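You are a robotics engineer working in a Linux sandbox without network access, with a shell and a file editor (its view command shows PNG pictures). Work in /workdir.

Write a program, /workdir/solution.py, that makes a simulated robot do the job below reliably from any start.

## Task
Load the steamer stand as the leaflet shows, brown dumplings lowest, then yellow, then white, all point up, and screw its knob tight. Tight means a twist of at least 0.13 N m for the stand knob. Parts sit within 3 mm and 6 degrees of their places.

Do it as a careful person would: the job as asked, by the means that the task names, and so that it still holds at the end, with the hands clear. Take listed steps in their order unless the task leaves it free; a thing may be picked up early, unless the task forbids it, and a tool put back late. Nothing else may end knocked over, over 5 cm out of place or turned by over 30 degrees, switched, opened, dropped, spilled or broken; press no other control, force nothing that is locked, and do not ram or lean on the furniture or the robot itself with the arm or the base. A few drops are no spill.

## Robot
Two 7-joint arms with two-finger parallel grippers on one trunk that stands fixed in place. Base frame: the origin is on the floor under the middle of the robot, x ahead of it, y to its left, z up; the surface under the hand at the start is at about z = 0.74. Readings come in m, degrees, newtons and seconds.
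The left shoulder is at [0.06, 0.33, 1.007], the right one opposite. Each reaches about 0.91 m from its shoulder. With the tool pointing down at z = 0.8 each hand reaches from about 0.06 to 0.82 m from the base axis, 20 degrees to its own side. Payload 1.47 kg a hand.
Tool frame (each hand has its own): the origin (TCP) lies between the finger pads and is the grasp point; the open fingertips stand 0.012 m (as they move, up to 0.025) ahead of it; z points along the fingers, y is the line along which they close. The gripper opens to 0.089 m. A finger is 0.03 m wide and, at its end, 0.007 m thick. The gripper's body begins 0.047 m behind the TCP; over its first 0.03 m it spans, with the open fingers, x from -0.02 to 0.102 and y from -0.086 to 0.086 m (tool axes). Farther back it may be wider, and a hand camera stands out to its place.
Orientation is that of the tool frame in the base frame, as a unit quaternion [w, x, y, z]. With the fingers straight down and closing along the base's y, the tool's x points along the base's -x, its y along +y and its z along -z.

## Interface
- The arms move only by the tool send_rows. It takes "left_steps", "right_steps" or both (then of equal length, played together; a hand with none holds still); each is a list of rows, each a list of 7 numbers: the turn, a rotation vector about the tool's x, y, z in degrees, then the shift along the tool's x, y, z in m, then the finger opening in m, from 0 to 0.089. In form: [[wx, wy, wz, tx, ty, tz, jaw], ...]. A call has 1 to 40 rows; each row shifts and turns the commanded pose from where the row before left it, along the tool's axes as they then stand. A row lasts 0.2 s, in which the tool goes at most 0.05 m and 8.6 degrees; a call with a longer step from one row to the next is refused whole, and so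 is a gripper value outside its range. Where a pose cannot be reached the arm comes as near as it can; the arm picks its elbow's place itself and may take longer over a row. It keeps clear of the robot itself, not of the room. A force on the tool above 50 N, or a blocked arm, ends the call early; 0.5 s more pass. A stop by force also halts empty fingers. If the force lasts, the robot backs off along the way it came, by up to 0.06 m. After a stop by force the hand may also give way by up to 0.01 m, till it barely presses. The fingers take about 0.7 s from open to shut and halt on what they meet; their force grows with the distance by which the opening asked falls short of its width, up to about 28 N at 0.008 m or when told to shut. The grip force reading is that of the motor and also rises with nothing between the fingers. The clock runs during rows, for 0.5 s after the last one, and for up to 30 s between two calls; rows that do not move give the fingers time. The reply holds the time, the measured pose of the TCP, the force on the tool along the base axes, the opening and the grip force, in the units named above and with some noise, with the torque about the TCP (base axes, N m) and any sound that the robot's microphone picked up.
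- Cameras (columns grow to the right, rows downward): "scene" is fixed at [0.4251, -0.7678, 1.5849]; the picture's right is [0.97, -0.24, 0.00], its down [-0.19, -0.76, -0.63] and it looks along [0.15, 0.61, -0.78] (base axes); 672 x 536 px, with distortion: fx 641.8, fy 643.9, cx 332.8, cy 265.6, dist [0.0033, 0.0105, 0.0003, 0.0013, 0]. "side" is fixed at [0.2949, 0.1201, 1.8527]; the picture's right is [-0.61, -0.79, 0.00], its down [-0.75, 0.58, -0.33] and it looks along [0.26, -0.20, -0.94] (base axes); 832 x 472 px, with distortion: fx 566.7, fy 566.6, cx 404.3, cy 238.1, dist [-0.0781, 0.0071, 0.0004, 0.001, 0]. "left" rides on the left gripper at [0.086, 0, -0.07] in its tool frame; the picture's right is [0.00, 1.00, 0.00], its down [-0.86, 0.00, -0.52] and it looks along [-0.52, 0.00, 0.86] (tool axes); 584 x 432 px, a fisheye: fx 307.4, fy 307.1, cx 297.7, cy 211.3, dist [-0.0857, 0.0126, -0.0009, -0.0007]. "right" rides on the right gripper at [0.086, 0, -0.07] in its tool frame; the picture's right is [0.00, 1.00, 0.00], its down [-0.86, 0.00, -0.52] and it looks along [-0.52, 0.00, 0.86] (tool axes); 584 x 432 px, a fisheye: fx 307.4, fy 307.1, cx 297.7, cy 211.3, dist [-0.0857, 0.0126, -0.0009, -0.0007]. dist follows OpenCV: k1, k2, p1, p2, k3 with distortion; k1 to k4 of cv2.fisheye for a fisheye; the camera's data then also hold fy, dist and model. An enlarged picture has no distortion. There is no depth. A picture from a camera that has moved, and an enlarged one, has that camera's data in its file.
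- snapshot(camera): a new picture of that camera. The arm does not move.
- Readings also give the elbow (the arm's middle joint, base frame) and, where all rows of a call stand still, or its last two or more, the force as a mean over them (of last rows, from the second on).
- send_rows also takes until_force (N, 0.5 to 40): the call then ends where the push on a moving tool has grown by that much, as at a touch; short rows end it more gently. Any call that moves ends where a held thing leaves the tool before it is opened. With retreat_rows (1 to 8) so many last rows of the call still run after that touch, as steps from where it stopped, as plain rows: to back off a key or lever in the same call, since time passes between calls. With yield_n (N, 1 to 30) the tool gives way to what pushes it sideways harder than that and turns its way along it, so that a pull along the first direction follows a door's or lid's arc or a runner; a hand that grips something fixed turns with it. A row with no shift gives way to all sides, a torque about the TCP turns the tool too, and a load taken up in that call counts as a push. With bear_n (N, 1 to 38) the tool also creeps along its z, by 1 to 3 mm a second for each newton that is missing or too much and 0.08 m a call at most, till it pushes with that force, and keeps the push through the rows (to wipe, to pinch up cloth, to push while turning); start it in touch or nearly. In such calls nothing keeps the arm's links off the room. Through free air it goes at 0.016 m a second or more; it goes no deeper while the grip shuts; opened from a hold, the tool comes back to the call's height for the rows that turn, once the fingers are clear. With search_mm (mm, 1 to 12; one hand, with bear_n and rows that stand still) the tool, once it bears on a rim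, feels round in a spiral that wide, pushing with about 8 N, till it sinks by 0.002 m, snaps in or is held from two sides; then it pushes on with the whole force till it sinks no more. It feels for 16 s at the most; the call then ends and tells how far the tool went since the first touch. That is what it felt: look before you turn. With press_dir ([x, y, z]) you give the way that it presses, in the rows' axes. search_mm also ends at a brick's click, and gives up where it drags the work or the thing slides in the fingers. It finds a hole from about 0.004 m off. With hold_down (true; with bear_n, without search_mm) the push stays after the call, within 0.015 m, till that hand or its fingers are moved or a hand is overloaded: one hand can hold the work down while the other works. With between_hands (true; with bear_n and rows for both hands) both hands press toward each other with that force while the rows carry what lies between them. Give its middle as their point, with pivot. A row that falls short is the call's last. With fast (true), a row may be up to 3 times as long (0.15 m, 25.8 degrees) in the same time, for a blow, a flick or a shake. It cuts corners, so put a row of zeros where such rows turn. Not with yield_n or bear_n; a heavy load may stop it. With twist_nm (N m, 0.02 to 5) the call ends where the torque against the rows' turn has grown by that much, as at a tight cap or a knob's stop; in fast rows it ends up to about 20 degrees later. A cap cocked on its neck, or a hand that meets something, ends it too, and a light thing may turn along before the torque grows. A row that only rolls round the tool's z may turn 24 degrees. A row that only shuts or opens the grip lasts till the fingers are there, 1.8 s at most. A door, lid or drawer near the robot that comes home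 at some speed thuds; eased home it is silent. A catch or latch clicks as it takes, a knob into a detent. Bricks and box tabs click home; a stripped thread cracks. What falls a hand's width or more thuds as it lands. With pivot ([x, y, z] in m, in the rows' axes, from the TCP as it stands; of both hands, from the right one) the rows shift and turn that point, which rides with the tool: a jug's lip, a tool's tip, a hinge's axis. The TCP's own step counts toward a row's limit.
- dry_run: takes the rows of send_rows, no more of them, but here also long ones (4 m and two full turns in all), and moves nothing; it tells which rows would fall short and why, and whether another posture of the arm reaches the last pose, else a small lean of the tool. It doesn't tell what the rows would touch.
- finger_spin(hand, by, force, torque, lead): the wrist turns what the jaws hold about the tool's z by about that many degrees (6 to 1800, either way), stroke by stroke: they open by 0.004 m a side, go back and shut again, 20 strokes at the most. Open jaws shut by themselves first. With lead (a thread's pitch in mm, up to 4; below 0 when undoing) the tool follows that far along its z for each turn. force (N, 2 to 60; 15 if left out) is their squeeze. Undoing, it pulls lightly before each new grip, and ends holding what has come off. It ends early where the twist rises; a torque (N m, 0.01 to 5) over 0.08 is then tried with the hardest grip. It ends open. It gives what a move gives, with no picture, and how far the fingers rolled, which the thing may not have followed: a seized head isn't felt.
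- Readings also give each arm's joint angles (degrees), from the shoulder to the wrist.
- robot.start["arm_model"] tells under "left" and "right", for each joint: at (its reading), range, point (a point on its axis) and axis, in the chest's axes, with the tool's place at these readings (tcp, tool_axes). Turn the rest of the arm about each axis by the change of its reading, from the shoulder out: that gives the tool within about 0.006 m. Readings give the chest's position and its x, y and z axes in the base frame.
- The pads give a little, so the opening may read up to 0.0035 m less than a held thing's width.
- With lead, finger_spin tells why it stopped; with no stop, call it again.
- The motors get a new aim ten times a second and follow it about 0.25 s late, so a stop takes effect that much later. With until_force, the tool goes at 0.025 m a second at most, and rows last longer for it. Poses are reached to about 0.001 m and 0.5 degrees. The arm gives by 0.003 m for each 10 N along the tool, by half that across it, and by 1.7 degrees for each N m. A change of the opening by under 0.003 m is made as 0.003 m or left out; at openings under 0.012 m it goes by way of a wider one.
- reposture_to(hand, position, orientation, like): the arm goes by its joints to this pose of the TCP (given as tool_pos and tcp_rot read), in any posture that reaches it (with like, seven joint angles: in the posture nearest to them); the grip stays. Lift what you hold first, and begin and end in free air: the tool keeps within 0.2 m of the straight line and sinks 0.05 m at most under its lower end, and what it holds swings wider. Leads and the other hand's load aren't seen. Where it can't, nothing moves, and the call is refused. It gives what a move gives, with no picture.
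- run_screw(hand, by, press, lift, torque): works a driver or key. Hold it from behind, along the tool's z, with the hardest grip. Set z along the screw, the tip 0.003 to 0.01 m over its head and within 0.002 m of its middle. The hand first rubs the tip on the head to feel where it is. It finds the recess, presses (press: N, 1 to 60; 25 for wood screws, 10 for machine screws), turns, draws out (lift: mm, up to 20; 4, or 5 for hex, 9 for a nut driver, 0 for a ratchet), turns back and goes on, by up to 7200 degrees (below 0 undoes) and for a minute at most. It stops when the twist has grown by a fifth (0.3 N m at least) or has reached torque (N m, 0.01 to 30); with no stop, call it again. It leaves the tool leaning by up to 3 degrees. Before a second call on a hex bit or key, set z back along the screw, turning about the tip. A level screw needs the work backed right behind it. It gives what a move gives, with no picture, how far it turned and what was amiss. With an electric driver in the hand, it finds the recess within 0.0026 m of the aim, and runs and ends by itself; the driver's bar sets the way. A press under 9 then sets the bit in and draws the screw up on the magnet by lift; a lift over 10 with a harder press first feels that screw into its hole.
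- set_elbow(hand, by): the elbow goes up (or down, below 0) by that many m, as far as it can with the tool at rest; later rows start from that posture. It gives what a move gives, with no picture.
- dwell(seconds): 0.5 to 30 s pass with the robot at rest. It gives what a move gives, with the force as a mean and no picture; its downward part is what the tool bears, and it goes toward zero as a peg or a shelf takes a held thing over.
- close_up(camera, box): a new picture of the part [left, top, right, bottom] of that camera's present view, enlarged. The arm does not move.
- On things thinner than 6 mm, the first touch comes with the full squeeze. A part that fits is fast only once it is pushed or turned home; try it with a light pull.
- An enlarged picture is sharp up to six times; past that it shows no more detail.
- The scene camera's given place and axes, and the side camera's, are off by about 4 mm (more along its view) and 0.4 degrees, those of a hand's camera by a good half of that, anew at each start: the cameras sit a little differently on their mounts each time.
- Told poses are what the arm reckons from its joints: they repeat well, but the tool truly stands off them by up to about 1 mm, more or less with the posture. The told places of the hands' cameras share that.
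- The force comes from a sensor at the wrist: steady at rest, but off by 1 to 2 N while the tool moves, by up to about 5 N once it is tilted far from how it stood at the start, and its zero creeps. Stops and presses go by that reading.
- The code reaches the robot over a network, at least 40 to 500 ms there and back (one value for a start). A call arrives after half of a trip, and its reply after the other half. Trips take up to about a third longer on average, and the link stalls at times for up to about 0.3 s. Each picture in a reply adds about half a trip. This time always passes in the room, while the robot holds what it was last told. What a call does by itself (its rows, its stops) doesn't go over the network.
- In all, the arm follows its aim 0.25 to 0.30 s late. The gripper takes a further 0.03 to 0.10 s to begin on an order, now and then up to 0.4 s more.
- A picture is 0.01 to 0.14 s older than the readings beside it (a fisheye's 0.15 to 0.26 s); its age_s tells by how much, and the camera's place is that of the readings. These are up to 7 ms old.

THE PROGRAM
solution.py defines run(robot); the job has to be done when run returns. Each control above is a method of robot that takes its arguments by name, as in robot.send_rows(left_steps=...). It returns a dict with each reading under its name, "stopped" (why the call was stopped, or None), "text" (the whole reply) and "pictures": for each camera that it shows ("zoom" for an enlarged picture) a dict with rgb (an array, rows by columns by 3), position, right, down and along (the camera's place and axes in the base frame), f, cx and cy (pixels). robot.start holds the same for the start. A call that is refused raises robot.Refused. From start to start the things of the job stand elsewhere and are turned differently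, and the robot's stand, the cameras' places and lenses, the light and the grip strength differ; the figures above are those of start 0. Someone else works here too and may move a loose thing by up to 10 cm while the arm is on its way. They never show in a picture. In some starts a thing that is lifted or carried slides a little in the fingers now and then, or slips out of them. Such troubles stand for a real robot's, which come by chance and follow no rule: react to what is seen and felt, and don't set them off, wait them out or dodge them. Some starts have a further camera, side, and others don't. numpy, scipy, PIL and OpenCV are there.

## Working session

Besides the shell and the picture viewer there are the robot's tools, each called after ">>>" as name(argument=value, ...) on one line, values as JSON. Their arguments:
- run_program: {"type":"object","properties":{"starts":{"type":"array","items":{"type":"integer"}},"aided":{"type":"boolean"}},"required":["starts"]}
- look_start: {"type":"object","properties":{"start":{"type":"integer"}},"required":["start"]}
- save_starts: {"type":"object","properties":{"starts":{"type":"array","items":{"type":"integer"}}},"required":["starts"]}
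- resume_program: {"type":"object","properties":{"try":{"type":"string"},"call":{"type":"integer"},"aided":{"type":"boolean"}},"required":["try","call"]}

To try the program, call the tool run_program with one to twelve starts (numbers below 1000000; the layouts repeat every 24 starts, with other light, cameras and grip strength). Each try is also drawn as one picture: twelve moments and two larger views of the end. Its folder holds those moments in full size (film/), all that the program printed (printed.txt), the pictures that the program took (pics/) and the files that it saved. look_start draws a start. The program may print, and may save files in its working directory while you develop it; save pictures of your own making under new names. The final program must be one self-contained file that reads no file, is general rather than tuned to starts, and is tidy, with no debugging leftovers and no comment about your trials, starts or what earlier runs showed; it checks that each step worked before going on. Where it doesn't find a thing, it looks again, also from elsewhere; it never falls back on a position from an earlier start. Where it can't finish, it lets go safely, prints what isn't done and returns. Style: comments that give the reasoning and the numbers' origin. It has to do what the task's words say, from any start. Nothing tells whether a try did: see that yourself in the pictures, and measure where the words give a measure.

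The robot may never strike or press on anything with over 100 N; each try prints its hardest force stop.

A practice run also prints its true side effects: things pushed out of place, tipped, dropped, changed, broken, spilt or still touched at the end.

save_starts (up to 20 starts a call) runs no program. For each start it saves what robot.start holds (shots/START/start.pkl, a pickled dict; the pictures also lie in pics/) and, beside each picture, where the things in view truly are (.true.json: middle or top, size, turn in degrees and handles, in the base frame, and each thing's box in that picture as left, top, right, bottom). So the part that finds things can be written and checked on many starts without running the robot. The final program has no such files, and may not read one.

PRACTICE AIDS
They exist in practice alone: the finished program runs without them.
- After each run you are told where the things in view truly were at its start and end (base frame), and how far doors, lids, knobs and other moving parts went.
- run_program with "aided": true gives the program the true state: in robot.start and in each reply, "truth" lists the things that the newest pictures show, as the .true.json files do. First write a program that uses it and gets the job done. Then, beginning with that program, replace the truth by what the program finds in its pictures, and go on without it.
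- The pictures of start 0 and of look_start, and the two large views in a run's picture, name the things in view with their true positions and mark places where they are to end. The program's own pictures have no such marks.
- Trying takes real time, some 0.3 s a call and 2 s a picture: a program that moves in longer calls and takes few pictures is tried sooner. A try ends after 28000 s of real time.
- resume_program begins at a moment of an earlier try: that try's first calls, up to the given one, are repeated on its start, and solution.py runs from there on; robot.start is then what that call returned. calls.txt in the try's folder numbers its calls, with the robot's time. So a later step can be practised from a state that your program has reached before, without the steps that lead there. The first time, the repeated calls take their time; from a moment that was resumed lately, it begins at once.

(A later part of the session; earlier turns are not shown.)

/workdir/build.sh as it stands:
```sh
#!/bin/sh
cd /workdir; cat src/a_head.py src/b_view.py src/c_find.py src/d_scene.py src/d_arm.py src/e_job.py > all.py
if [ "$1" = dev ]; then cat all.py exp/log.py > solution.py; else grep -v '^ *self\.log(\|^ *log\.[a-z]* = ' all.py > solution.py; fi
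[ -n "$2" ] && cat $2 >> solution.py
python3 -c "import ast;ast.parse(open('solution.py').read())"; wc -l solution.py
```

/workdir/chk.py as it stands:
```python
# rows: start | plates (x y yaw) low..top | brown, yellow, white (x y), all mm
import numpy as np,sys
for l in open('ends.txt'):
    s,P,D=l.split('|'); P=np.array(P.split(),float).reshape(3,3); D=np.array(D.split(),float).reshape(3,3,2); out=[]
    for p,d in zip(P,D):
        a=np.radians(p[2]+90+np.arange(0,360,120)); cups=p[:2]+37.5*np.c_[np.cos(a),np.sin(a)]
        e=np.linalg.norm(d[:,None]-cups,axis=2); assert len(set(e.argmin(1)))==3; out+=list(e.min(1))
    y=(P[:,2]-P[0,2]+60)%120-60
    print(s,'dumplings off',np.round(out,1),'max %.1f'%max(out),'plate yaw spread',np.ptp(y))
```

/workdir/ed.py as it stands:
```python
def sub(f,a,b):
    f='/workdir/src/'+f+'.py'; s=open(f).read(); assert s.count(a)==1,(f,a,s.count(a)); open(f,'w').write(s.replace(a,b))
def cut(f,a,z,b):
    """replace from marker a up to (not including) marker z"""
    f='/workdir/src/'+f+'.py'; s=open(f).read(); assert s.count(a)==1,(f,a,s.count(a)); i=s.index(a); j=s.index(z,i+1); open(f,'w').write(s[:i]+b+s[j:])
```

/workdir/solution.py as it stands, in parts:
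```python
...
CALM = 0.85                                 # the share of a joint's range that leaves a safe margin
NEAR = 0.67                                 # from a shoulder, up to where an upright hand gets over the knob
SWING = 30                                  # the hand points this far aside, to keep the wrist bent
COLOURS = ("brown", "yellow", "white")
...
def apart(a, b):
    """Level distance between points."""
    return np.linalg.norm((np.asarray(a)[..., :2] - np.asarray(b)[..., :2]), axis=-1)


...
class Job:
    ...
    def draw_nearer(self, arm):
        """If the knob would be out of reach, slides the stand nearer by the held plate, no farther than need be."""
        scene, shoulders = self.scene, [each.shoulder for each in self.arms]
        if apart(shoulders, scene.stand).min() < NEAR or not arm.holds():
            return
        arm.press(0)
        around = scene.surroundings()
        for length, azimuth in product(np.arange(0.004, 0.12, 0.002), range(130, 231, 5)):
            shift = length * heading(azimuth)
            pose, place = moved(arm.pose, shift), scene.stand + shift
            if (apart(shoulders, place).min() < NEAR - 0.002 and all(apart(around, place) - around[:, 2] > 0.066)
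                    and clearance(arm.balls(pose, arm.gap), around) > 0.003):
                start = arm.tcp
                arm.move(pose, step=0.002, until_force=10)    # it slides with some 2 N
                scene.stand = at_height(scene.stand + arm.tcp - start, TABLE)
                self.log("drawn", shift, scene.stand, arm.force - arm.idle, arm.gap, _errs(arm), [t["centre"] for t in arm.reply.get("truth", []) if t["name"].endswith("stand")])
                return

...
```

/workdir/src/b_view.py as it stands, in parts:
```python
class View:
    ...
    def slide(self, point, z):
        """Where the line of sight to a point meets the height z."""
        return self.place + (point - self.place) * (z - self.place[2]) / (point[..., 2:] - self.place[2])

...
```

View /workdir/runs/053_start45/film.png

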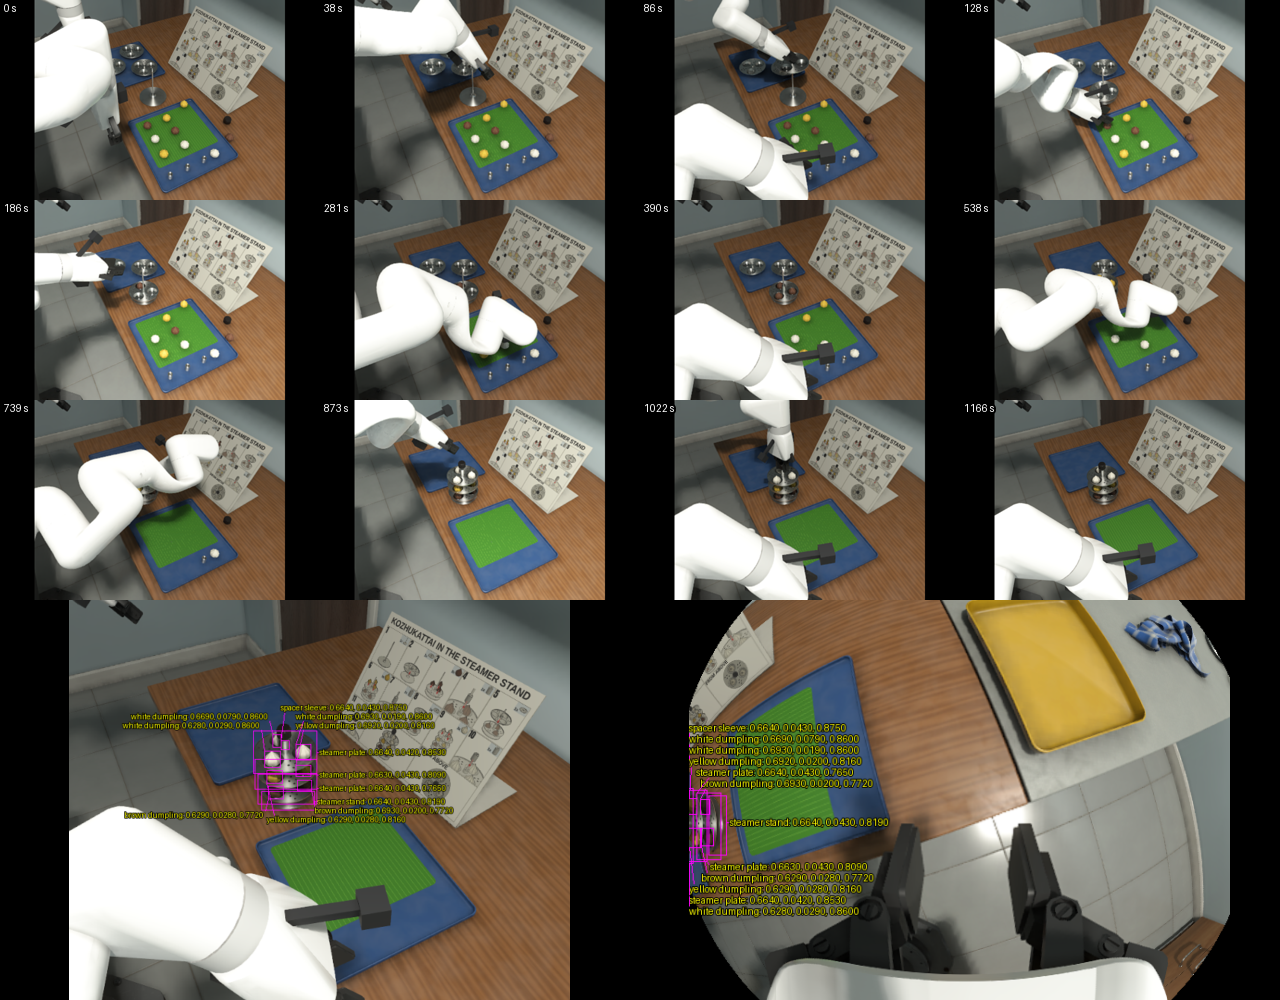

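```bash
cd /workdir && python3 - <<'EOF'
from ed import *
sub('a_head','''NEAR = 0.67                                 # from a shoulder, up to where an upright hand gets over the knob
''','''NEAR = 0.673                                # an upright hand gets over the knob up to 8 mm farther from its shoulder
''')
sub('e_job','''            if (apart(shoulders, place).min() < NEAR - 0.002 and all(apart(around, place) - around[:, 2] > 0.066)
''','''            if (apart(shoulders, place).min() < NEAR - 0.005 and all(apart(around, place) - around[:, 2] > 0.066)
''')
sub('e_job','''        """If the knob would be out of reach, slides the stand nearer by the held plate, no farther than need be."""
''','''        """If the knob would be out of reach, slides the stand nearer by the held plate: no farther
        than need be, and to where a plate's 65 mm are free. A later plate makes up for a blocked slide."""
''')
sub('e_job','''step=0.002, until_force=10)    # it slides with some 2 N''','''step=0.002, until_force=10)    # several times its friction on the table''')
EOF
./build.sh && cp -r src old/src12 && cp solution.py old/final12.py && awk 'length>120' solution.py | wc -l; python3 -m pyflakes solution.py 2>&1 | head; grep -n "log\b\|_errs\|_rel\|_yaw\|truth\|open(" solution.py; diff old/final11.py solution.py; cat src/b_view.py src/c_find.py | grep -v '^ *log\.' | head -430
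```

```text
1626 solution.py
0
python3.13: No module named pyflakes
406:    red, green, blue = np.log(np.moveaxis(rgb, -1, 0) + 5)
489:    grey = np.log(cv2.GaussianBlur(patch.rgb.mean(2), (0, 0), 0.8) + 10)
39a40
> NEAR = 0.673                                # an upright hand gets over the knob up to 8 mm farther from its shoulder
590a592,596
> def posts_of(part):
>     return np.vstack([posts(ring.mean(0), radius * MM + MM, ring[:, 2].max() + MM)
>                       for ring, (radius, _) in zip(part.rings(), part.shape.profile)])
> 
> 
649a656,659
>     def surroundings(self, without=None):
>         """All obstacles but the stand and what is on it."""
>         return np.vstack([self.rims, self.leaflet] + [posts_of(part) for part in self.parts if part is not without])
> 
651,655c661
<         found = [self.rims, self.leaflet]
<         for part in self.parts + [Part("white", self.cups()[k]) for k in self.filled]:
<             if part is not without:
<                 found += [posts(ring.mean(0), radius * MM + MM, ring[:, 2].max() + MM)
<                           for ring, (radius, _) in zip(part.rings(), part.shape.profile)]
---
>         found = [self.surroundings(without)] + [posts_of(Part("white", self.cups()[k])) for k in self.filled]
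1068,1070c1074,1077
<         the rod that a move by the joints, which may sink by 5 cm, passes over everything."""
<         way = pose[0] - arm.shoulder
<         return at_height(arm.shoulder + min(apart(way, 0 * way), 0.66) * heading(bearing(way)), 1.02), pose[1]
---
>         the rod that a move by the joints, which may sink by 5 cm, passes over everything.
>         An upright hand has its wrist higher, and so reaches less far."""
>         way, reach = pose[0] - arm.shoulder, 0.66 if tilt_of(-pose[1][:, 2]) > 10 else 0.63
>         return at_height(arm.shoulder + min(apart(way, 0 * way), reach) * heading(bearing(way)), 1.02), pose[1]
1395a1403,1420
>     def draw_nearer(self, arm):
>         """If the knob would be out of reach, slides the stand nearer by the held plate: no farther
>         than need be, and to where a plate's 65 mm are free. A later plate makes up for a blocked slide."""
>         scene, shoulders = self.scene, [each.shoulder for each in self.arms]
>         if apart(shoulders, scene.stand).min() < NEAR or not arm.holds():
>             return
>         arm.press(0)
>         around = scene.surroundings()
>         for length, azimuth in product(np.arange(0.004, 0.12, 0.002), range(130, 231, 5)):
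>             shift = length * heading(azimuth)
>             pose, place = moved(arm.pose, shift), scene.stand + shift
>             if (apart(shoulders, place).min() < NEAR - 0.005 and all(apart(around, place) - around[:, 2] > 0.066)
>                     and clearance(arm.balls(pose, arm.gap), around) > 0.003):
>                 start = arm.tcp
>                 arm.move(pose, step=0.002, until_force=10)    # several times its friction on the table
>                 scene.stand = at_height(scene.stand + arm.tcp - start, TABLE)
>                 return
> 
1404a1430
>         self.draw_nearer(arm)


class View:
    """A picture of a hand's camera, with that camera's pose in the base frame."""

    def __init__(self, picture, place, axes, aim=None):
        self.picture, self.place, self.axes, self.aim = picture, np.asarray(place), np.asarray(axes), aim
        self.rgb = picture["rgb"].astype(np.float32)
        self.free = np.ones(self.rgb.shape[:2], np.uint8)

    def pixels(self, points):
        x, y, z = np.moveaxis((points - self.place) @ self.axes, -1, 0)
        lens = self.picture
        if lens.get("model") == "fisheye":
            off = np.maximum(np.hypot(x, y), 1e-9)
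            angle = np.arctan2(off, z)
            gain = angle * np.polyval(np.r_[lens["dist"][::-1], 1], angle ** 2) / off
        else:
            gain = 1 / np.maximum(z, 1e-3)
        return np.stack([lens["f"] * gain * x + lens["cx"],
                         lens.get("fy", lens["f"]) * gain * y + lens["cy"]], -1)

    def sample(self, points, image=None):
        """The colours (or another image's values) at a 2-D array of points."""
        where = self.pixels(points).astype(np.float32)
        return cv2.remap(self.rgb if image is None else image, where, None, cv2.INTER_LINEAR)

    def detail(self, point):
        """Pixels per metre of a level plane at that point."""
        a, b, c = self.pixels(point + np.array([[0, 0, 0], [MM, 0, 0], [0, MM, 0]]))
        return np.sqrt(abs(np.linalg.det([b - a, c - a]))) / MM

    def slide(self, point, z):
        """Where the line of sight to a point meets the height z."""
        return self.place + (point - self.place) * (z - self.place[2]) / (point[..., 2:] - self.place[2])

    def hide_hand(self, tcp, axes, gap):
        """Marks the fingers and the body as telling nothing about the table."""
        corners = np.array(list(np.ndindex(2, 2, 2)))
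        for low, high in np.delete(hand_boxes(gap), 2, 0):
            low[2] = max(low[2], -0.075)    # what lies farther back is out of sight
            if low[2] < high[2]:
                outline = self.pixels(tcp + (low + corners * (high - low)) @ axes.T)
                cv2.fillConvexPoly(self.free, cv2.convexHull(outline.astype(np.int32)), 0)
        margin = 2 * int(self.picture["f"] * 0.008) + 3
        self.free = cv2.erode(self.free, np.ones((margin, margin), np.uint8), borderValue=0)


def camera_axes(picture):
    return np.column_stack([picture["right"], picture["down"], picture["along"]])


def fit_mount(view, gap):
    """The camera's true place in the tool frame (in which view is given), or None.

    The told place is some 2 mm off, too much for a 7 mm bore on a 6 mm rod. The black
    fingers stand at a known place, so the camera is shifted till their outline fits.
    """
    y, z = gap / 2 + 0.0005, finger_reach(gap)
    edges = [((-0.0158, y, z - 0.034), (-0.0158, y, z - 0.002), 20),    # the pad's lower edge
             ((-0.0138, y, z), (0.0112, y, z), 20),                     # its front edge
             ((0.0142, y + 0.003, z), (0.0142, y + 0.006, z), 6)]       # the finger's tip
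    points, ways = [], []
    for side in (-1, 1):
        for a, b, count in edges:
            line = np.linspace(a, b, count) * (1, side, 1)
            points += list(line)
            ways += [side * (line[1] - line[0])] * count
    points, ways = np.array(points), np.array(ways)
    grey = cv2.GaussianBlur(view.rgb.mean(2), (0, 0), 0.7)
    shift = np.zeros(3)
    for reach in (14, 6, 3):    # pixels, of which a millimetre has about three
        seen = view.pixels(points - shift * MM)
        way = view.pixels(points - shift * MM + 0.1 * ways) - seen
        out = way[:, ::-1] * (1, -1) / np.linalg.norm(way, axis=1, keepdims=True)
        steps = np.arange(-reach, reach, 0.25)
        across = (seen[:, None] + steps[:, None] * out[:, None]).astype(np.float32)
        rise = np.gradient(cv2.remap(grey, across, None, cv2.INTER_LINEAR), axis=1)
        found = seen + steps[rise.argmax(1), None] * out
        fit = least_squares(lambda s: ((view.pixels(points - s * MM) - found) * out).sum(1),
                            shift, loss="cauchy", f_scale=reach / 8)
        shift = fit.x
    return view.place + shift * MM if np.mean(abs(fit.fun) < 1) > 0.75 else None


class Patch:
    """A square of a level plane, redrawn from a view as if seen from straight above."""

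    def __init__(self, view, middle, half, scale=None, masked=True):
        self.view, self.middle = view, np.asarray(middle, float)
        self.scale = scale or view.detail(self.middle)
        self.half = int(half * self.scale)
        rows, cols = np.mgrid[:2 * self.half + 1, :2 * self.half + 1]
        self.points = self.point(cols, rows)
        shrink = view.detail(self.middle) / self.scale
        self.rgb = view.sample(self.points, cv2.GaussianBlur(view.rgb, (0, 0), max(0.3, shrink / 2 - 0.2)))
        free = view.sample(self.points, view.free if masked else np.ones_like(view.free))
        self.free = cv2.erode(free, np.ones((5, 5), np.uint8)).astype(np.float32)
        # Shadows and glints make contrast and its sign worthless here, so an edge counts
        # by its direction alone (doubled, as a complex number) once it is above the grain.
        smooth = cv2.GaussianBlur(self.rgb, (0, 0), 1.0)
        slope = np.gradient(smooth, axis=1) + 1j * np.gradient(smooth, axis=0)
        power = (abs(slope) ** 2).sum(2)
        grain = np.percentile(power[self.free > 0], 30) if self.free.any() else 1
        self.edges = self.free * (slope ** 2).sum(2) / (power + 12 * grain + 0.1)

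    def point(self, col, row):
        col, row = np.asarray(col, float), np.asarray(row, float)
        return self.middle + np.stack([col - self.half, row - self.half, 0 * col], -1) / self.scale

    def band(self, inner, outer):
        """Weights of a ring-shaped filter, and the angle of each of its pixels."""
        n = int(outer * self.scale) + 2
        offset = (np.arange(-n, n + 1) + 1j * np.arange(-n, n + 1)[:, None])
        off = abs(offset)
        weight = np.clip(np.minimum(off - inner * self.scale, outer * self.scale - off) + 1, 0, 1)
        return weight / weight.sum(), np.angle(offset)

    def gather(self, image, kernel):
        return cv2.filter2D(np.float32(image), -1, np.float32(kernel), borderType=cv2.BORDER_CONSTANT)

    def agreement(self, weight, angle, strict):
        """For each pixel, how far the edges under a filter face the way of its angles.
        Straight edges, which touch any outline somewhere, count against it by strict."""
        total = (self.gather(self.edges.real, weight * np.cos(2 * angle))
                 + self.gather(self.edges.imag, weight * np.sin(2 * angle)))
        return total - strict * np.hypot(self.gather(self.edges.real, weight), self.gather(self.edges.imag, weight))

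    def roundness(self, inner, outer=None, least=0.6, strict=0):
        """For each pixel, the share of a ring round it that is edges running along the ring."""
        weight, angle = self.band(inner, outer or inner)
        return self.agreement(weight, angle, strict) / np.maximum(self.gather(self.free, weight), least)

    def peaks(self, score, least, spacing):
        """The local maxima of a score as (point, score), best first."""
        top = ndimage.maximum_filter(score, 2 * int(spacing * self.scale) + 1)
        rows, cols = np.nonzero((score == top) & (score > least))
        found = []
        for row, col in zip(rows, cols):
            near = np.s_[max(row - 2, 0):row + 3, max(col - 2, 0):col + 3]
            weight = np.maximum(score[near] - 0.8 * score[row, col], 0)
            found.append((np.tensordot(weight, self.points[near], 2) / weight.sum(), score[row, col]))
        return sorted(found, key=lambda peak: -peak[1])

    def best(self, score, within):
        """The highest peak of a score near the patch's middle, as (point, score)."""
        peaks = self.peaks(score, 0, MM)
        return next((peak for peak in peaks if apart(peak[0], self.middle) < within), (self.middle, 0))


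@dataclass(eq=False)
class Part:
    kind: str
    foot: np.ndarray        # the middle of its underside
    score: float = 1.0      # how surely it was seen
    axis: np.ndarray = field(default_factory=UP.copy)
    cup: float = 0.0        # of a plate: the bearing of one of its cups

    @property
    def shape(self):
        return SHAPES[self.kind]

    @property
    def radius(self):
        return max(self.shape.profile)[0] * MM

    @property
    def middle(self):
        return self.foot + self.shape.profile[-1][1] / 2 * MM * self.axis

    def rings(self, profile=None):
        """Points on the circles of its outline, or on others given as (radius, height) in mm."""
        radius, height = np.transpose(profile or self.shape.profile)[..., None, None] * MM
        return self.foot + (radius * heading(np.arange(0, 360, 10)) + height * UP) @ upright(self.axis)


def resting(kind, place, axis=UP):
    """A part with its middle over place and its lowest point at that height."""
    part = Part(kind, np.zeros(3), axis=axis)
    return replace(part, foot=place - at_height(part.middle, part.rings()[..., 2].min()))


# A plate's twelve steam holes lie in three diamonds between the cups; as complex numbers,
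# for a cup in the direction 0 (radii and angles measured in pictures from above).
HOLES = np.array([radius * MM * np.exp(1j * np.radians(group + side))
                  for group in (60, 180, 300) for radius, side in ((34, 0), (56, 0), (46, -9), (46, 9))])


def find_holes(patch):
    """The dark dots of a steam hole's size, 4.5 mm, as complex numbers."""
    grey = patch.rgb.mean(2)
    inside = patch.gather(grey, patch.band(0, 1.3 * MM)[0])
    around = patch.gather(grey, patch.band(3.2 * MM, 3.6 * MM)[0])
    score = patch.roundness(2.25 * MM, least=0.9) * (inside < 0.92 * around)
    return np.array([complex(*point[:2]) for point, _ in patch.peaks(score, 0.4, 2 * MM)[:200]])


def fit_plate(patch, middle, pose, seen, model):
    """A plate's place and lean from the perspective of its holes."""
    pixels = patch.view.pixels(np.column_stack([seen.real, seen.imag, np.full(len(seen), patch.middle[2])]))
    holes = np.column_stack([model.real, model.imag, np.zeros(len(model))])

    def misfit(p):    # few holes tell little about the lean, which is then taken as level
        points = p[:3] * MM + holes @ (turn([*p[3:5], 0]) @ turn(UP * p[5])).T
        return np.r_[(patch.view.pixels(points) - pixels).ravel(), 0.1 * p[3:5]]

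    p = least_squares(misfit, [middle.real / MM, middle.imag / MM, patch.middle[2] / MM, 0, 0,
                               np.degrees(np.angle(pose))], loss="soft_l1").x
    axis = turn([*p[3:5], 0])[:, 2]
    return Part("plate", p[:3] * MM - FACE * axis, len(seen) / 12, axis, p[5])


def find_plates(patch, slack=1.5 * MM):
    """The plates whose faces lie about in the patch's plane. Their shiny outlines mislead,
    so they are found by the pattern of their holes."""
    dots, plates = find_holes(patch), []
    while len(dots) >= 6:
        span = dots[None, :] - dots[:, None]
        best = (0,)
        for inner, outer in zip(*np.nonzero(abs(abs(span) - 22 * MM) < 2 * MM)):
            pose = span[inner, outer] / (HOLES[1] - HOLES[0])
            pose /= abs(pose)
            middle = (dots[inner] + dots[outer] - pose * (HOLES[0] + HOLES[1])) / 2
            for reach in (5 * slack, 2 * slack, slack):
                off = abs(middle + pose * HOLES[:, None] - dots)
                hits = off.min(1) < reach
                seen, model = dots[off.argmin(1)[hits]], HOLES[hits]
                if len(seen) < 5:
                    break
                pose = np.vdot(model - model.mean(), seen) / np.sum(abs(model - model.mean()) ** 2)
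                middle = seen.mean() - pose * model.mean()
            if len(seen) > best[0] and abs(abs(pose) - 1) < 0.06:
                best = (len(seen), middle, pose, seen, model)
        if best[0] < 6:
            break
        _, middle, pose, seen, model = best
        plates.append(fit_plate(patch, middle, pose, seen, model))
        dots = dots[abs(dots - middle) > 0.062]
    return plates


def tint(rgb):
    """Logarithms of red over green and of green over blue, which shade hardly changes."""
    red, green, blue = np.log(np.moveaxis(rgb, -1, 0) + 5)
    return red - green, green - blue


def ring_of(middle, inner, outer):
    return middle + np.linspace(inner, outer, 12)[:, None, None] * heading(np.arange(0, 360, 7.5))


def likeness(patch, part):
    """For each pixel: how well the patch's edges fit a drawing of the part that is shifted
    as far as that pixel lies from the middle, and how much of the drawing is in sight."""
    half = int(0.032 * patch.scale)
    drawing = np.zeros((2 * half + 1, 2 * half + 1), np.uint8)

    def fill(points, shade):
        flat = patch.view.slide(points.reshape(-1, 3), patch.middle[2]) - patch.middle
        corners = np.int32(np.round((flat[:, :2] * patch.scale + half) * 16))    # in 16ths of a pixel
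        cv2.fillConvexPoly(drawing, cv2.convexHull(corners), shade, cv2.LINE_8, 4)

    rings = part.rings()
    for k in range(len(rings) - 1):
        fill(rings[k:k + 2], 120)
    end = -1 if (patch.view.place - part.middle) @ part.axis > 0 else 0    # the end that shows
    fill(rings[end], 200)
    if part.kind == "sleeve" or (part.kind == "knob" and end == 0):
        fill(part.rings([(4.2, part.shape.profile[end][1])]), 80)    # the bore
    smooth = cv2.GaussianBlur(np.float32(drawing), (0, 0), max(0.35 * MM * patch.scale, 0.6))
    slope = np.gradient(smooth, axis=1) + 1j * np.gradient(smooth, axis=0)
    weight = abs(slope) / abs(slope).sum()
    return patch.agreement(weight, np.angle(slope), strict=0.5), patch.gather(patch.free, weight)


def match(patches, guess, within, least=0.7):
    """The places near guess at which such a part shows in these patches of one plane, as
    parts, the likeliest first. Less than least of a whole drawing in sight lowers the score."""
    fit, shown = np.sum([likeness(patch, guess) for patch in patches], 0)
    middle = patches[0].middle
    return [replace(guess, foot=guess.foot + place - middle, score=score)
            for place, score in patches[0].peaks(fit / np.maximum(shown, least), 0, 0.004)
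            if abs(place - middle).max() < within]


def kinds_for(views, part):
    """The kinds of a part's shape that its colour allows.

    Under many lights, white and steel have both tints within 0.2 of 0, yellow has 0.72 and
    more of green over blue, brown 0.2 and more of red over green, and the trays and the mat
    have less red than green. A warm light on white is told from brown by its brightness.
    """
    disc, found = ring_of(part.middle, 2 * MM, 0.75 * part.radius), []
    for view in views:
        shown = view.sample(disc, view.free) > 0
        if shown.mean() > 0.5:
            rgb, usual = view.sample(disc)[shown], np.percentile(view.rgb[::8, ::8].mean(2), 60)
            found.append([*tint(np.median(rgb, 0)), *np.percentile(rgb.mean(1), (30, 80)) / usual])
    if not found:
        return []
    red, yellow, dull, light = np.median(found, 0)
    pale = light - 2.5 * red > 0.7
    allowed = {"yellow": yellow > 0.58 and red > -0.05,
               "brown": yellow <= 0.58 and red > 0.13 and not pale,
               "white": -0.14 < yellow < 0.32 and -0.17 < red < 0.28 and pale,
               "sleeve": light > 1,    # it mirrors whatever is near
               "knob": abs(yellow) < 0.3 and -0.17 < red < 0.3 and dull < 0.9}
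    return [kind for kind in allowed if allowed[kind] and SHAPES[kind] is part.shape]


def find_rod(view, near, within):
    """The middle of the rod's tip, and how well it shows. Its turned face, 4 mm wide, glints as
    a star of edges that run outward; in the hand's shadow only its outline is left. 1.7 mm
    lower, under the chamfer, the rod has its full 6 mm."""
    face, shank = (Patch(view, near - depth * UP, within + 0.006, 7000) for depth in (0, 1.7 * MM))
    star = -face.roundness(0.5 * MM, 1.6 * MM, strict=-0.5)
    return face.best((1.5 * star + face.roundness(2 * MM) + shank.roundness(3 * MM)) / 3.5, within)


def with_lean(view, dumpling):
    """A dumpling that was taken to be upright, with the lean that its point shows; None if no
    point shows. Its outline from above is its widest band, 6 mm over the underside and
    25.5 mm under the point. Seen from the point, where the pleats meet, its shading changes
    in the sharpest steps; the soft edges of shadows are filtered out first."""
    band = dumpling.foot + 0.006 * dumpling.axis
    patch = Patch(view, band, 0.024, 5000)
    grey = np.log(cv2.GaussianBlur(patch.rgb.mean(2), (0, 0), 0.8) + 10)
    grey -= cv2.GaussianBlur(grey, (0, 0), 4)
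    body = np.float32(apart(patch.points, band) < 0.0135) * patch.free
    steps = np.arange(-12, 12, 0.4) * MM
    tries = np.stack(np.meshgrid(steps, steps), -1).reshape(-1, 1, 2)
    total, count = 0, 0
    for radius in np.arange(2.5, 11, 0.5) * MM:
        where = np.float32((tries + radius * heading(np.arange(0, 365, 5))[:, :2]) * patch.scale + patch.half)
        inside = cv2.remap(body, where, None, cv2.INTER_LINEAR)
        inside = inside[:, 1:] * inside[:, :-1]
        total += inside * np.clip(np.diff(cv2.remap(grey, where, None, cv2.INTER_LINEAR), axis=1), -0.03, 0.03)
        count += inside
    sharp = ((total / (count + 4)) ** 2).sum(1)
    if sharp.max() < 1.7 * np.percentile(sharp, 90):
        return None
    axis = view.slide(band + np.r_[tries[sharp.argmax(), 0], 0], band[2] + 0.0255) - band
    axis /= np.linalg.norm(axis)
    return replace(dumpling, foot=band - 0.006 * axis, axis=axis)


def find_near(view, part, within, across=None):
    """The part as a close view shows it, about upright and near its supposed place, or None.
    Between pads that close along across, a part shows poorly, but it cannot be off that way."""
    if part.kind == "plate":    # the hand's mask is generous, and would cover holes that show beside the fingers
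        found = find_plates(Patch(view, part.foot + FACE * part.axis, within + 0.065, 2200, masked=False))
        return next((plate for plate in found if apart(plate.foot, part.foot) < within), None)
    found, least = match([Patch(view, part.middle, within + 0.026, 3000)], part, within, least=0.6), 0.17
    if across is not None:
        found, least = [seen for seen in found if abs((seen.foot - part.foot) @ across) < 0.0018], 0.11
    for seen in found[:3]:
        if seen.score > least and (across is not None or part.kind in kinds_for([view], seen)):
            return with_lean(view, seen) if part.shape is DUMPLING else seen
    return None


def find_pose(views, part, floors):
    """The part, standing or toppled on one of these heights, as it best fits views from
    several sides, or None. From above alone, a toppled dumpling is as round as an upright one."""
    patches = [Patch(view, at_height(part.middle, floors[0] + 0.013), 0.05, 1800) for view in views]
    tilts = part.shape.tilts if len(floors) == 1 else range(0, 151, 18)    # in a cup it may lie anyhow
    guesses = [resting(part.kind, at_height(part.middle, floor), leaning(tilt, azimuth)) for floor in floors
               for tilt in tilts for azimuth in range(0, 360, 12 if tilt % 180 else 360)]
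    found = [seen for guess in guesses for seen in match(patches, guess, 0.022, least=1.4)[:1]
             if seen.score > 0.22 and part.kind in kinds_for(views, seen)]
    return max(found, key=lambda seen: seen.score, default=None)


def chart(views, z, test, bridge=1):
    """The points of a level grid over the table that pass a colour test in nearly all views
    of them, as one array for each large connected region. What stands higher drops out,
    since each view throws it onto another place."""
    grid = np.stack(np.meshgrid(np.arange(0.35, 1.1, 0.002), np.arange(-0.7, 0.7, 0.002), z), -1)[:, :, 0]
    seen = [view.sample(grid, view.free) > 0 for view in views]
    votes = [free & test(view.sample(grid, cv2.blur(view.rgb, (3, 3)))) for view, free in zip(views, seen)]
    passed = ndimage.binary_opening(sum(votes) > 0.7 * sum(seen), iterations=2)
    regions, count = ndimage.label(ndimage.binary_dilation(passed, iterations=bridge))
    regions = [grid[passed & (regions == k + 1)] for k in range(count)]
    return [region for region in regions if len(region) > 4000]


def find_trays(views):
    """The corners of each tray's rim."""
    def blue_or_green(rgb):
        red, yellow = tint(rgb)
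        return (red + yellow < -0.18) | (red < -0.18)
    return [cv2.boxPoints(cv2.minAreaRect(np.float32(region[:, :2])))
            for region in chart(views, RIM, blue_or_green, bridge=15)]


def find_table(views):
    """The corners (low, high) of the wood that was seen."""
    def wood(rgb):
        red, yellow = tint(rgb)
        return (red > 0.17) & (yellow < 0.7)
    regions = chart(views, TABLE, wood, bridge=15)
    if not regions:
        raise Mishap("the table is not in sight")
    return np.percentile(max(regions, key=len)[:, :2], (0.2, 99.8), axis=0)


def find_leaflet(views):
    """The ends (right, left) of the leaflet's front foot, or None."""
    def paper(rgb):
        red, yellow = tint(rgb)
        return (abs(red) < 0.17) & (abs(yellow - 0.08) < 0.2)
    def behind(region):
        return np.sum((region[:, 0] > 0.75) & (abs(region[:, 1]) < 0.35))
    region = max(chart(views, TABLE, paper), key=behind, default=None)
    if region is None or behind(region) < 2000:
        return None
    y = np.unique(region[:, 1])
    x = ndimage.minimum(region[:, 0], np.searchsorted(y, region[:, 1]), np.arange(len(y)))
    slope, offset = siegelslopes(x, y)
    straight = y[abs(x - offset - slope * y) < 0.008]
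    return np.array([[offset + slope * end, end, TABLE] for end in (straight.min(), straight.max())])
```

>>> run_program(starts=[69,110,109,107,105])

```text
start 69: the program ran to its end; ended at 1022 s after 626 calls; force stops 0; side effects: none; picture: runs/054_start69/film.png
truly, at the start (base frame, m): steamer stand middle [0.695, 0.014, 0.819], turned -92.0 degrees; steamer plate middle [0.607, 0.284, 0.755], turned -90.0 degrees; brown dumpling middle [0.598, -0.128, 0.759], turned 88.0 degrees; brown dumpling middle [0.681, -0.2, 0.759], turned 128.0 degrees; brown dumpling middle [0.846, -0.321, 0.755], turned 173.0 degrees; spacer sleeve middle [0.571, -0.35, 0.755], turned 88.0 degrees; steamer plate middle [0.745, 0.363, 0.755], turned -90.0 degrees; yellow dumpling middle [0.683, -0.13, 0.759], turned 97.0 degrees; yellow dumpling middle [0.785, -0.099, 0.759], turned -138.0 degrees; yellow dumpling middle [0.594, -0.268, 0.759], turned 177.0 degrees; spacer sleeve middle [0.637, -0.352, 0.755], turned 88.0 degrees; steamer plate middle [0.744, 0.203, 0.755], turned -90.0 degrees; white dumpling middle [0.752, -0.35, 0.759], turned 167.0 degrees; white dumpling middle [0.596, -0.198, 0.759], turned 146.0 degrees; white dumpling middle [0.679, -0.27, 0.759], turned -174.0 degrees; spacer sleeve middle [0.703, -0.354, 0.755], turned 88.0 degrees
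truly, at the end (base frame, m): steamer stand middle [0.663, 0.044, 0.819], turned -93.0 degrees; steamer plate middle [0.663, 0.044, 0.809], turned -122.0 degrees; brown dumpling middle [0.663, 0.082, 0.772], turned 67.0 degrees; brown dumpling middle [0.694, 0.026, 0.772], turned 174.0 degrees; brown dumpling middle [0.63, 0.026, 0.772], turned 173.0 degrees; spacer sleeve middle [0.663, 0.045, 0.787], turned 115.0 degrees; steamer plate middle [0.663, 0.044, 0.765], turned -122.0 degrees; yellow dumpling middle [0.665, 0.081, 0.816], turned 86.0 degrees; yellow dumpling middle [0.63, 0.026, 0.816], turned -160.0 degrees; yellow dumpling middle [0.696, 0.026, 0.816], turned -127.0 degrees; spacer sleeve middle [0.664, 0.044, 0.831], turned 111.0 degrees; steamer plate middle [0.663, 0.044, 0.853], turned -122.0 degrees; white dumpling middle [0.63, 0.028, 0.86], turned -177.0 degrees; white dumpling middle [0.697, 0.024, 0.86], turned -159.0 degrees; white dumpling middle [0.664, 0.081, 0.86], turned -176.0 degrees; spacer sleeve middle [0.663, 0.044, 0.875], turned 106.0 degrees
The stand is loaded and its knob is tight.

start 110: the program ran to its end; ended at 1128 s after 672 calls; force stops 0; side effects: none; picture: runs/054_start110/film.png
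truly, at the start (base frame, m): steamer stand middle [0.66, -0.05, 0.819], turned -99.0 degrees; steamer plate middle [0.576, 0.223, 0.755], turned -95.0 degrees; brown dumpling middle [0.537, -0.265, 0.759], turned 100.0 degrees; brown dumpling middle [0.633, -0.32, 0.759], turned 140.0 degrees; brown dumpling middle [0.803, -0.319, 0.755], turned -176.0 degrees; spacer sleeve middle [0.554, -0.488, 0.755], turned 100.0 degrees; steamer plate middle [0.721, 0.29, 0.755], turned -95.0 degrees; yellow dumpling middle [0.621, -0.251, 0.759], turned 109.0 degrees; yellow dumpling middle [0.721, -0.402, 0.759], turned -79.0 degrees; yellow dumpling middle [0.56, -0.403, 0.759], turned -171.0 degrees; spacer sleeve middle [0.619, -0.477, 0.755], turned 100.0 degrees; steamer plate middle [0.706, 0.131, 0.755], turned -95.0 degrees; white dumpling middle [0.705, -0.237, 0.759], turned 118.0 degrees; white dumpling middle [0.549, -0.334, 0.759], turned 158.0 degrees; white dumpling middle [0.644, -0.389, 0.759], turned -162.0 degrees; spacer sleeve middle [0.685, -0.466, 0.755], turned 100.0 degrees
truly, at the end (base frame, m): steamer stand middle [0.66, -0.049, 0.819], turned -101.0 degrees; steamer plate middle [0.66, -0.049, 0.809], turned -126.0 degrees; brown dumpling middle [0.665, -0.011, 0.772], turned 82.0 degrees; brown dumpling middle [0.691, -0.072, 0.772], turned -176.0 degrees; brown dumpling middle [0.626, -0.064, 0.772], turned -128.0 degrees; spacer sleeve middle [0.66, -0.049, 0.787], turned 135.0 degrees; steamer plate middle [0.66, -0.049, 0.765], turned -127.0 degrees; yellow dumpling middle [0.69, -0.071, 0.816], turned 157.0 degrees; yellow dumpling middle [0.625, -0.064, 0.816], turned -53.0 degrees; yellow dumpling middle [0.663, -0.011, 0.816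], turned -172.0 degrees; spacer sleeve middle [0.66, -0.049, 0.831], turned 130.0 degrees; steamer plate middle [0.66, -0.049, 0.853], turned -126.0 degrees; white dumpling middle [0.69, -0.071, 0.86], turned 164.0 degrees; white dumpling middle [0.626, -0.065, 0.86], turned 177.0 degrees; white dumpling middle [0.664, -0.012, 0.86], turned -168.0 degrees; spacer sleeve middle [0.66, -0.049, 0.875], turned 129.0 degrees
Looking again: the sleeve is not seen in the fingers.
The stand is loaded and its knob is tight.

start 109: the program ran to its end; ended at 1017 s after 667 calls; force stops 0; side effects: none; picture: runs/054_start109/film.png
truly, at the start (base frame, m): steamer stand middle [0.609, 0.009, 0.819], turned -89.0 degrees; steamer plate middle [0.526, 0.295, 0.755], turned -99.0 degrees; brown dumpling middle [0.5, -0.13, 0.759], turned 90.0 degrees; brown dumpling middle [0.585, -0.2, 0.759], turned 130.0 degrees; brown dumpling middle [0.705, -0.29, 0.759], turned -138.0 degrees; spacer sleeve middle [0.48, -0.353, 0.755], turned 90.0 degrees; steamer plate middle [0.694, 0.364, 0.755], turned -1.0 degrees; yellow dumpling middle [0.585, -0.13, 0.759], turned 99.0 degrees; yellow dumpling middle [0.874, -0.307, 0.755], turned -94.0 degrees; yellow dumpling middle [0.5, -0.27, 0.759], turned 179.0 degrees; spacer sleeve middle [0.546, -0.353, 0.755], turned 90.0 degrees; steamer plate middle [0.676, 0.185, 0.755], turned -22.0 degrees; white dumpling middle [0.678, -0.185, 0.759], turned 79.0 degrees; white dumpling middle [0.5, -0.2, 0.759], turned 148.0 degrees; white dumpling middle [0.585, -0.27, 0.759], turned -172.0 degrees; spacer sleeve middle [0.612, -0.353, 0.755], turned 90.0 degrees
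truly, at the end (base frame, m): steamer stand middle [0.612, 0.009, 0.819], turned -93.0 degrees; steamer plate middle [0.612, 0.009, 0.765], turned -124.0 degrees; brown dumpling middle [0.644, -0.012, 0.772], turned 130.0 degrees; brown dumpling middle [0.615, 0.047, 0.772], turned 84.0 degrees; brown dumpling middle [0.578, -0.008, 0.772], turned -101.0 degrees; spacer sleeve middle [0.612, 0.01, 0.875], turned 134.0 degrees; steamer plate middle [0.612, 0.009, 0.809], turned -4.0 degrees; yellow dumpling middle [0.615, 0.047, 0.816], turned 63.0 degrees; yellow dumpling middle [0.579, -0.008, 0.816], turned -76.0 degrees; yellow dumpling middle [0.643, -0.011, 0.816], turned -131.0 degrees; spacer sleeve middle [0.612, 0.01, 0.787], turned 110.0 degrees; steamer plate middle [0.612, 0.009, 0.853], turned -4.0 degrees; white dumpling middle [0.614, 0.049, 0.86], turned 57.0 degrees; white dumpling middle [0.579, -0.009, 0.86], turned 164.0 degrees; white dumpling middle [0.644, -0.012, 0.86], turned -121.0 degrees; spacer sleeve middle [0.612, 0.009, 0.831], turned 113.0 degrees
Looking again: a white dumpling does not sit right.
The stand is loaded and its knob is tight.

start 107: the program ran to its end; ended at 1222 s after 749 calls; force stops 0; side effects: none; picture: runs/054_start107/film.png
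truly, at the start (base frame, m): steamer stand middle [0.681, 0.068, 0.819], turned -92.0 degrees; steamer plate middle [0.594, 0.327, 0.755], turned -92.0 degrees; brown dumpling middle [0.54, -0.087, 0.759], turned 89.0 degrees; brown dumpling middle [0.624, -0.159, 0.759], turned 129.0 degrees; brown dumpling middle [0.836, -0.239, 0.755], turned 177.0 degrees; spacer sleeve middle [0.516, -0.31, 0.755], turned 89.0 degrees; steamer plate middle [0.757, 0.42, 0.755], turned -27.0 degrees; yellow dumpling middle [0.625, -0.089, 0.759], turned 98.0 degrees; yellow dumpling middle [0.83, -0.172, 0.755], turned -151.0 degrees; yellow dumpling middle [0.537, -0.227, 0.759], turned 178.0 degrees; spacer sleeve middle [0.582, -0.311, 0.755], turned 89.0 degrees; steamer plate middle [0.73, 0.243, 0.755], turned -92.0 degrees; white dumpling middle [0.733, -0.259, 0.759], turned -169.0 degrees; white dumpling middle [0.539, -0.157, 0.759], turned 147.0 degrees; white dumpling middle [0.622, -0.229, 0.759], turned -173.0 degrees; spacer sleeve middle [0.648, -0.312, 0.755], turned 89.0 degrees
truly, at the end (base frame, m): steamer stand middle [0.678, 0.07, 0.819], turned -99.0 degrees; steamer plate middle [0.678, 0.07, 0.765], turned -123.0 degrees; brown dumpling middle [0.681, 0.109, 0.772], turned 69.0 degrees; brown dumpling middle [0.708, 0.05, 0.772], turned 169.0 degrees; brown dumpling middle [0.644, 0.053, 0.772], turned -178.0 degrees; spacer sleeve middle [0.678, 0.07, 0.875], turned 106.0 degrees; steamer plate middle [0.678, 0.07, 0.853], turned -3.0 degrees; yellow dumpling middle [0.709, 0.048, 0.816], turned 129.0 degrees; yellow dumpling middle [0.68, 0.107, 0.816], turned -164.0 degrees; yellow dumpling middle [0.645, 0.054, 0.816], turned -175.0 degrees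; spacer sleeve middle [0.678, 0.07, 0.787], turned 119.0 degrees; steamer plate middle [0.678, 0.07, 0.809], turned -124.0 degrees; white dumpling middle [0.68, 0.108, 0.86], turned -140.0 degrees; white dumpling middle [0.643, 0.053, 0.86], turned 157.0 degrees; white dumpling middle [0.708, 0.049, 0.86], turned -136.0 degrees; spacer sleeve middle [0.678, 0.07, 0.831], turned 107.0 degrees
Looking again: the fingers did not get hold of the plate.
Looking again: the rod is not where it was.
The stand is loaded and its knob is tight.

start 105: the program ran to its end; ended at 1086 s after 696 calls; force stops 0; side effects: none; picture: runs/054_start105/film.png
truly, at the start (base frame, m): steamer stand middle [0.529, 0.09, 0.819], turned 9.0 degrees; steamer plate middle [0.459, 0.34, 0.755], turned -88.0 degrees; brown dumpling middle [0.432, -0.103, 0.759], turned 95.0 degrees; brown dumpling middle [0.523, -0.166, 0.759], turned 135.0 degrees; brown dumpling middle [0.657, -0.216, 0.759], turned -137.0 degrees; spacer sleeve middle [0.432, -0.327, 0.755], turned 95.0 degrees; steamer plate middle [0.594, 0.426, 0.755], turned -88.0 degrees; yellow dumpling middle [0.517, -0.096, 0.759], turned 104.0 degrees; yellow dumpling middle [0.609, -0.099, 0.759], turned -50.0 degrees; yellow dumpling middle [0.444, -0.243, 0.759], turned -176.0 degrees; spacer sleeve middle [0.497, -0.321, 0.755], turned 95.0 degrees; steamer plate middle [0.601, 0.266, 0.755], turned -88.0 degrees; white dumpling middle [0.664, -0.278, 0.759], turned -141.0 degrees; white dumpling middle [0.438, -0.173, 0.759], turned 153.0 degrees; white dumpling middle [0.529, -0.235, 0.759], turned -167.0 degrees; spacer sleeve middle [0.563, -0.316, 0.755], turned 95.0 degrees
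truly, at the end (base frame, m): steamer stand middle [0.529, 0.092, 0.819], turned 7.0 degrees; steamer plate middle [0.529, 0.092, 0.853], turned -109.0 degrees; brown dumpling middle [0.501, 0.066, 0.772], turned 102.0 degrees; brown dumpling middle [0.522, 0.128, 0.772], turned 99.0 degrees; brown dumpling middle [0.565, 0.08, 0.772], turned -28.0 degrees; spacer sleeve middle [0.529, 0.092, 0.875], turned 112.0 degrees; steamer plate middle [0.529, 0.092, 0.809], turned -108.0 degrees; yellow dumpling middle [0.523, 0.128, 0.816], turned 86.0 degrees; yellow dumpling middle [0.566, 0.081, 0.816], turned 4.0 degrees; yellow dumpling middle [0.502, 0.066, 0.816], turned -122.0 degrees; spacer sleeve middle [0.529, 0.092, 0.831], turned 141.0 degrees; steamer plate middle [0.529, 0.092, 0.765], turned -109.0 degrees; white dumpling middle [0.503, 0.066, 0.86], turned -130.0 degrees; white dumpling middle [0.524, 0.129, 0.86], turned 134.0 degrees; white dumpling middle [0.567, 0.08, 0.86], turned -104.0 degrees; spacer sleeve middle [0.529, 0.092, 0.787], turned 123.0 degrees
Looking again: the brown dumpling is not where it was seen.
The stand is loaded and its knob is tight.
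```

```bash
cd /workdir && cp ends.txt ends11.txt && cat > ends.txt <<'EOF'
69|663 44 -122 663 44 -122 663 44 -122|663 82 694 26 630 26 665 81 630 26 696 26 630 28 697 24 664 81
110|660 -49 -127 660 -49 -126 660 -49 -126|665 -11 691 -72 626 -64 690 -71 625 -64 663 -11 690 -71 626 -65 664 -12
109|612 9 -124 612 9 -4 612 9 -4|644 -12 615 47 578 -8 615 47 579 -8 643 -11 614 49 579 -9 644 -12
107|678 70 -123 678 70 -124 678 70 -3|681 109 708 50 644 53 709 48 680 107 645 54 680 108 643 53 708 49
105|529 92 -109 529 92 -108 529 92 -109|501 66 522 128 565 80 523 128 566 81 502 66 503 66 524 129 567 80
EOF
python3 chk.py
```

```text
69 dumplings off [1.4 2.  0.4 0.8 0.4 2.2 1.6 2.2 0.6] max 2.2 plate yaw spread 0.0
110 dumplings off [0.9 1.1 0.6 0.3 0.8 1.2 0.3 0.8 0.3] max 1.2 plate yaw spread 1.0
109 dumplings off [0.9 0.7 0.6 0.7 0.9 1.  2.7 1.7 0.9] max 2.7 plate yaw spread 0.0
107 dumplings off [1.9 1.5 0.6 1.  0.7 0.8 0.6 1.6 1.6] max 1.9 plate yaw spread 1.0
105 dumplings off [1.4 0.8 0.6 1.9 1.5 1.3 2.7 2.2 2.6] max 2.7 plate yaw spread 1.0
```

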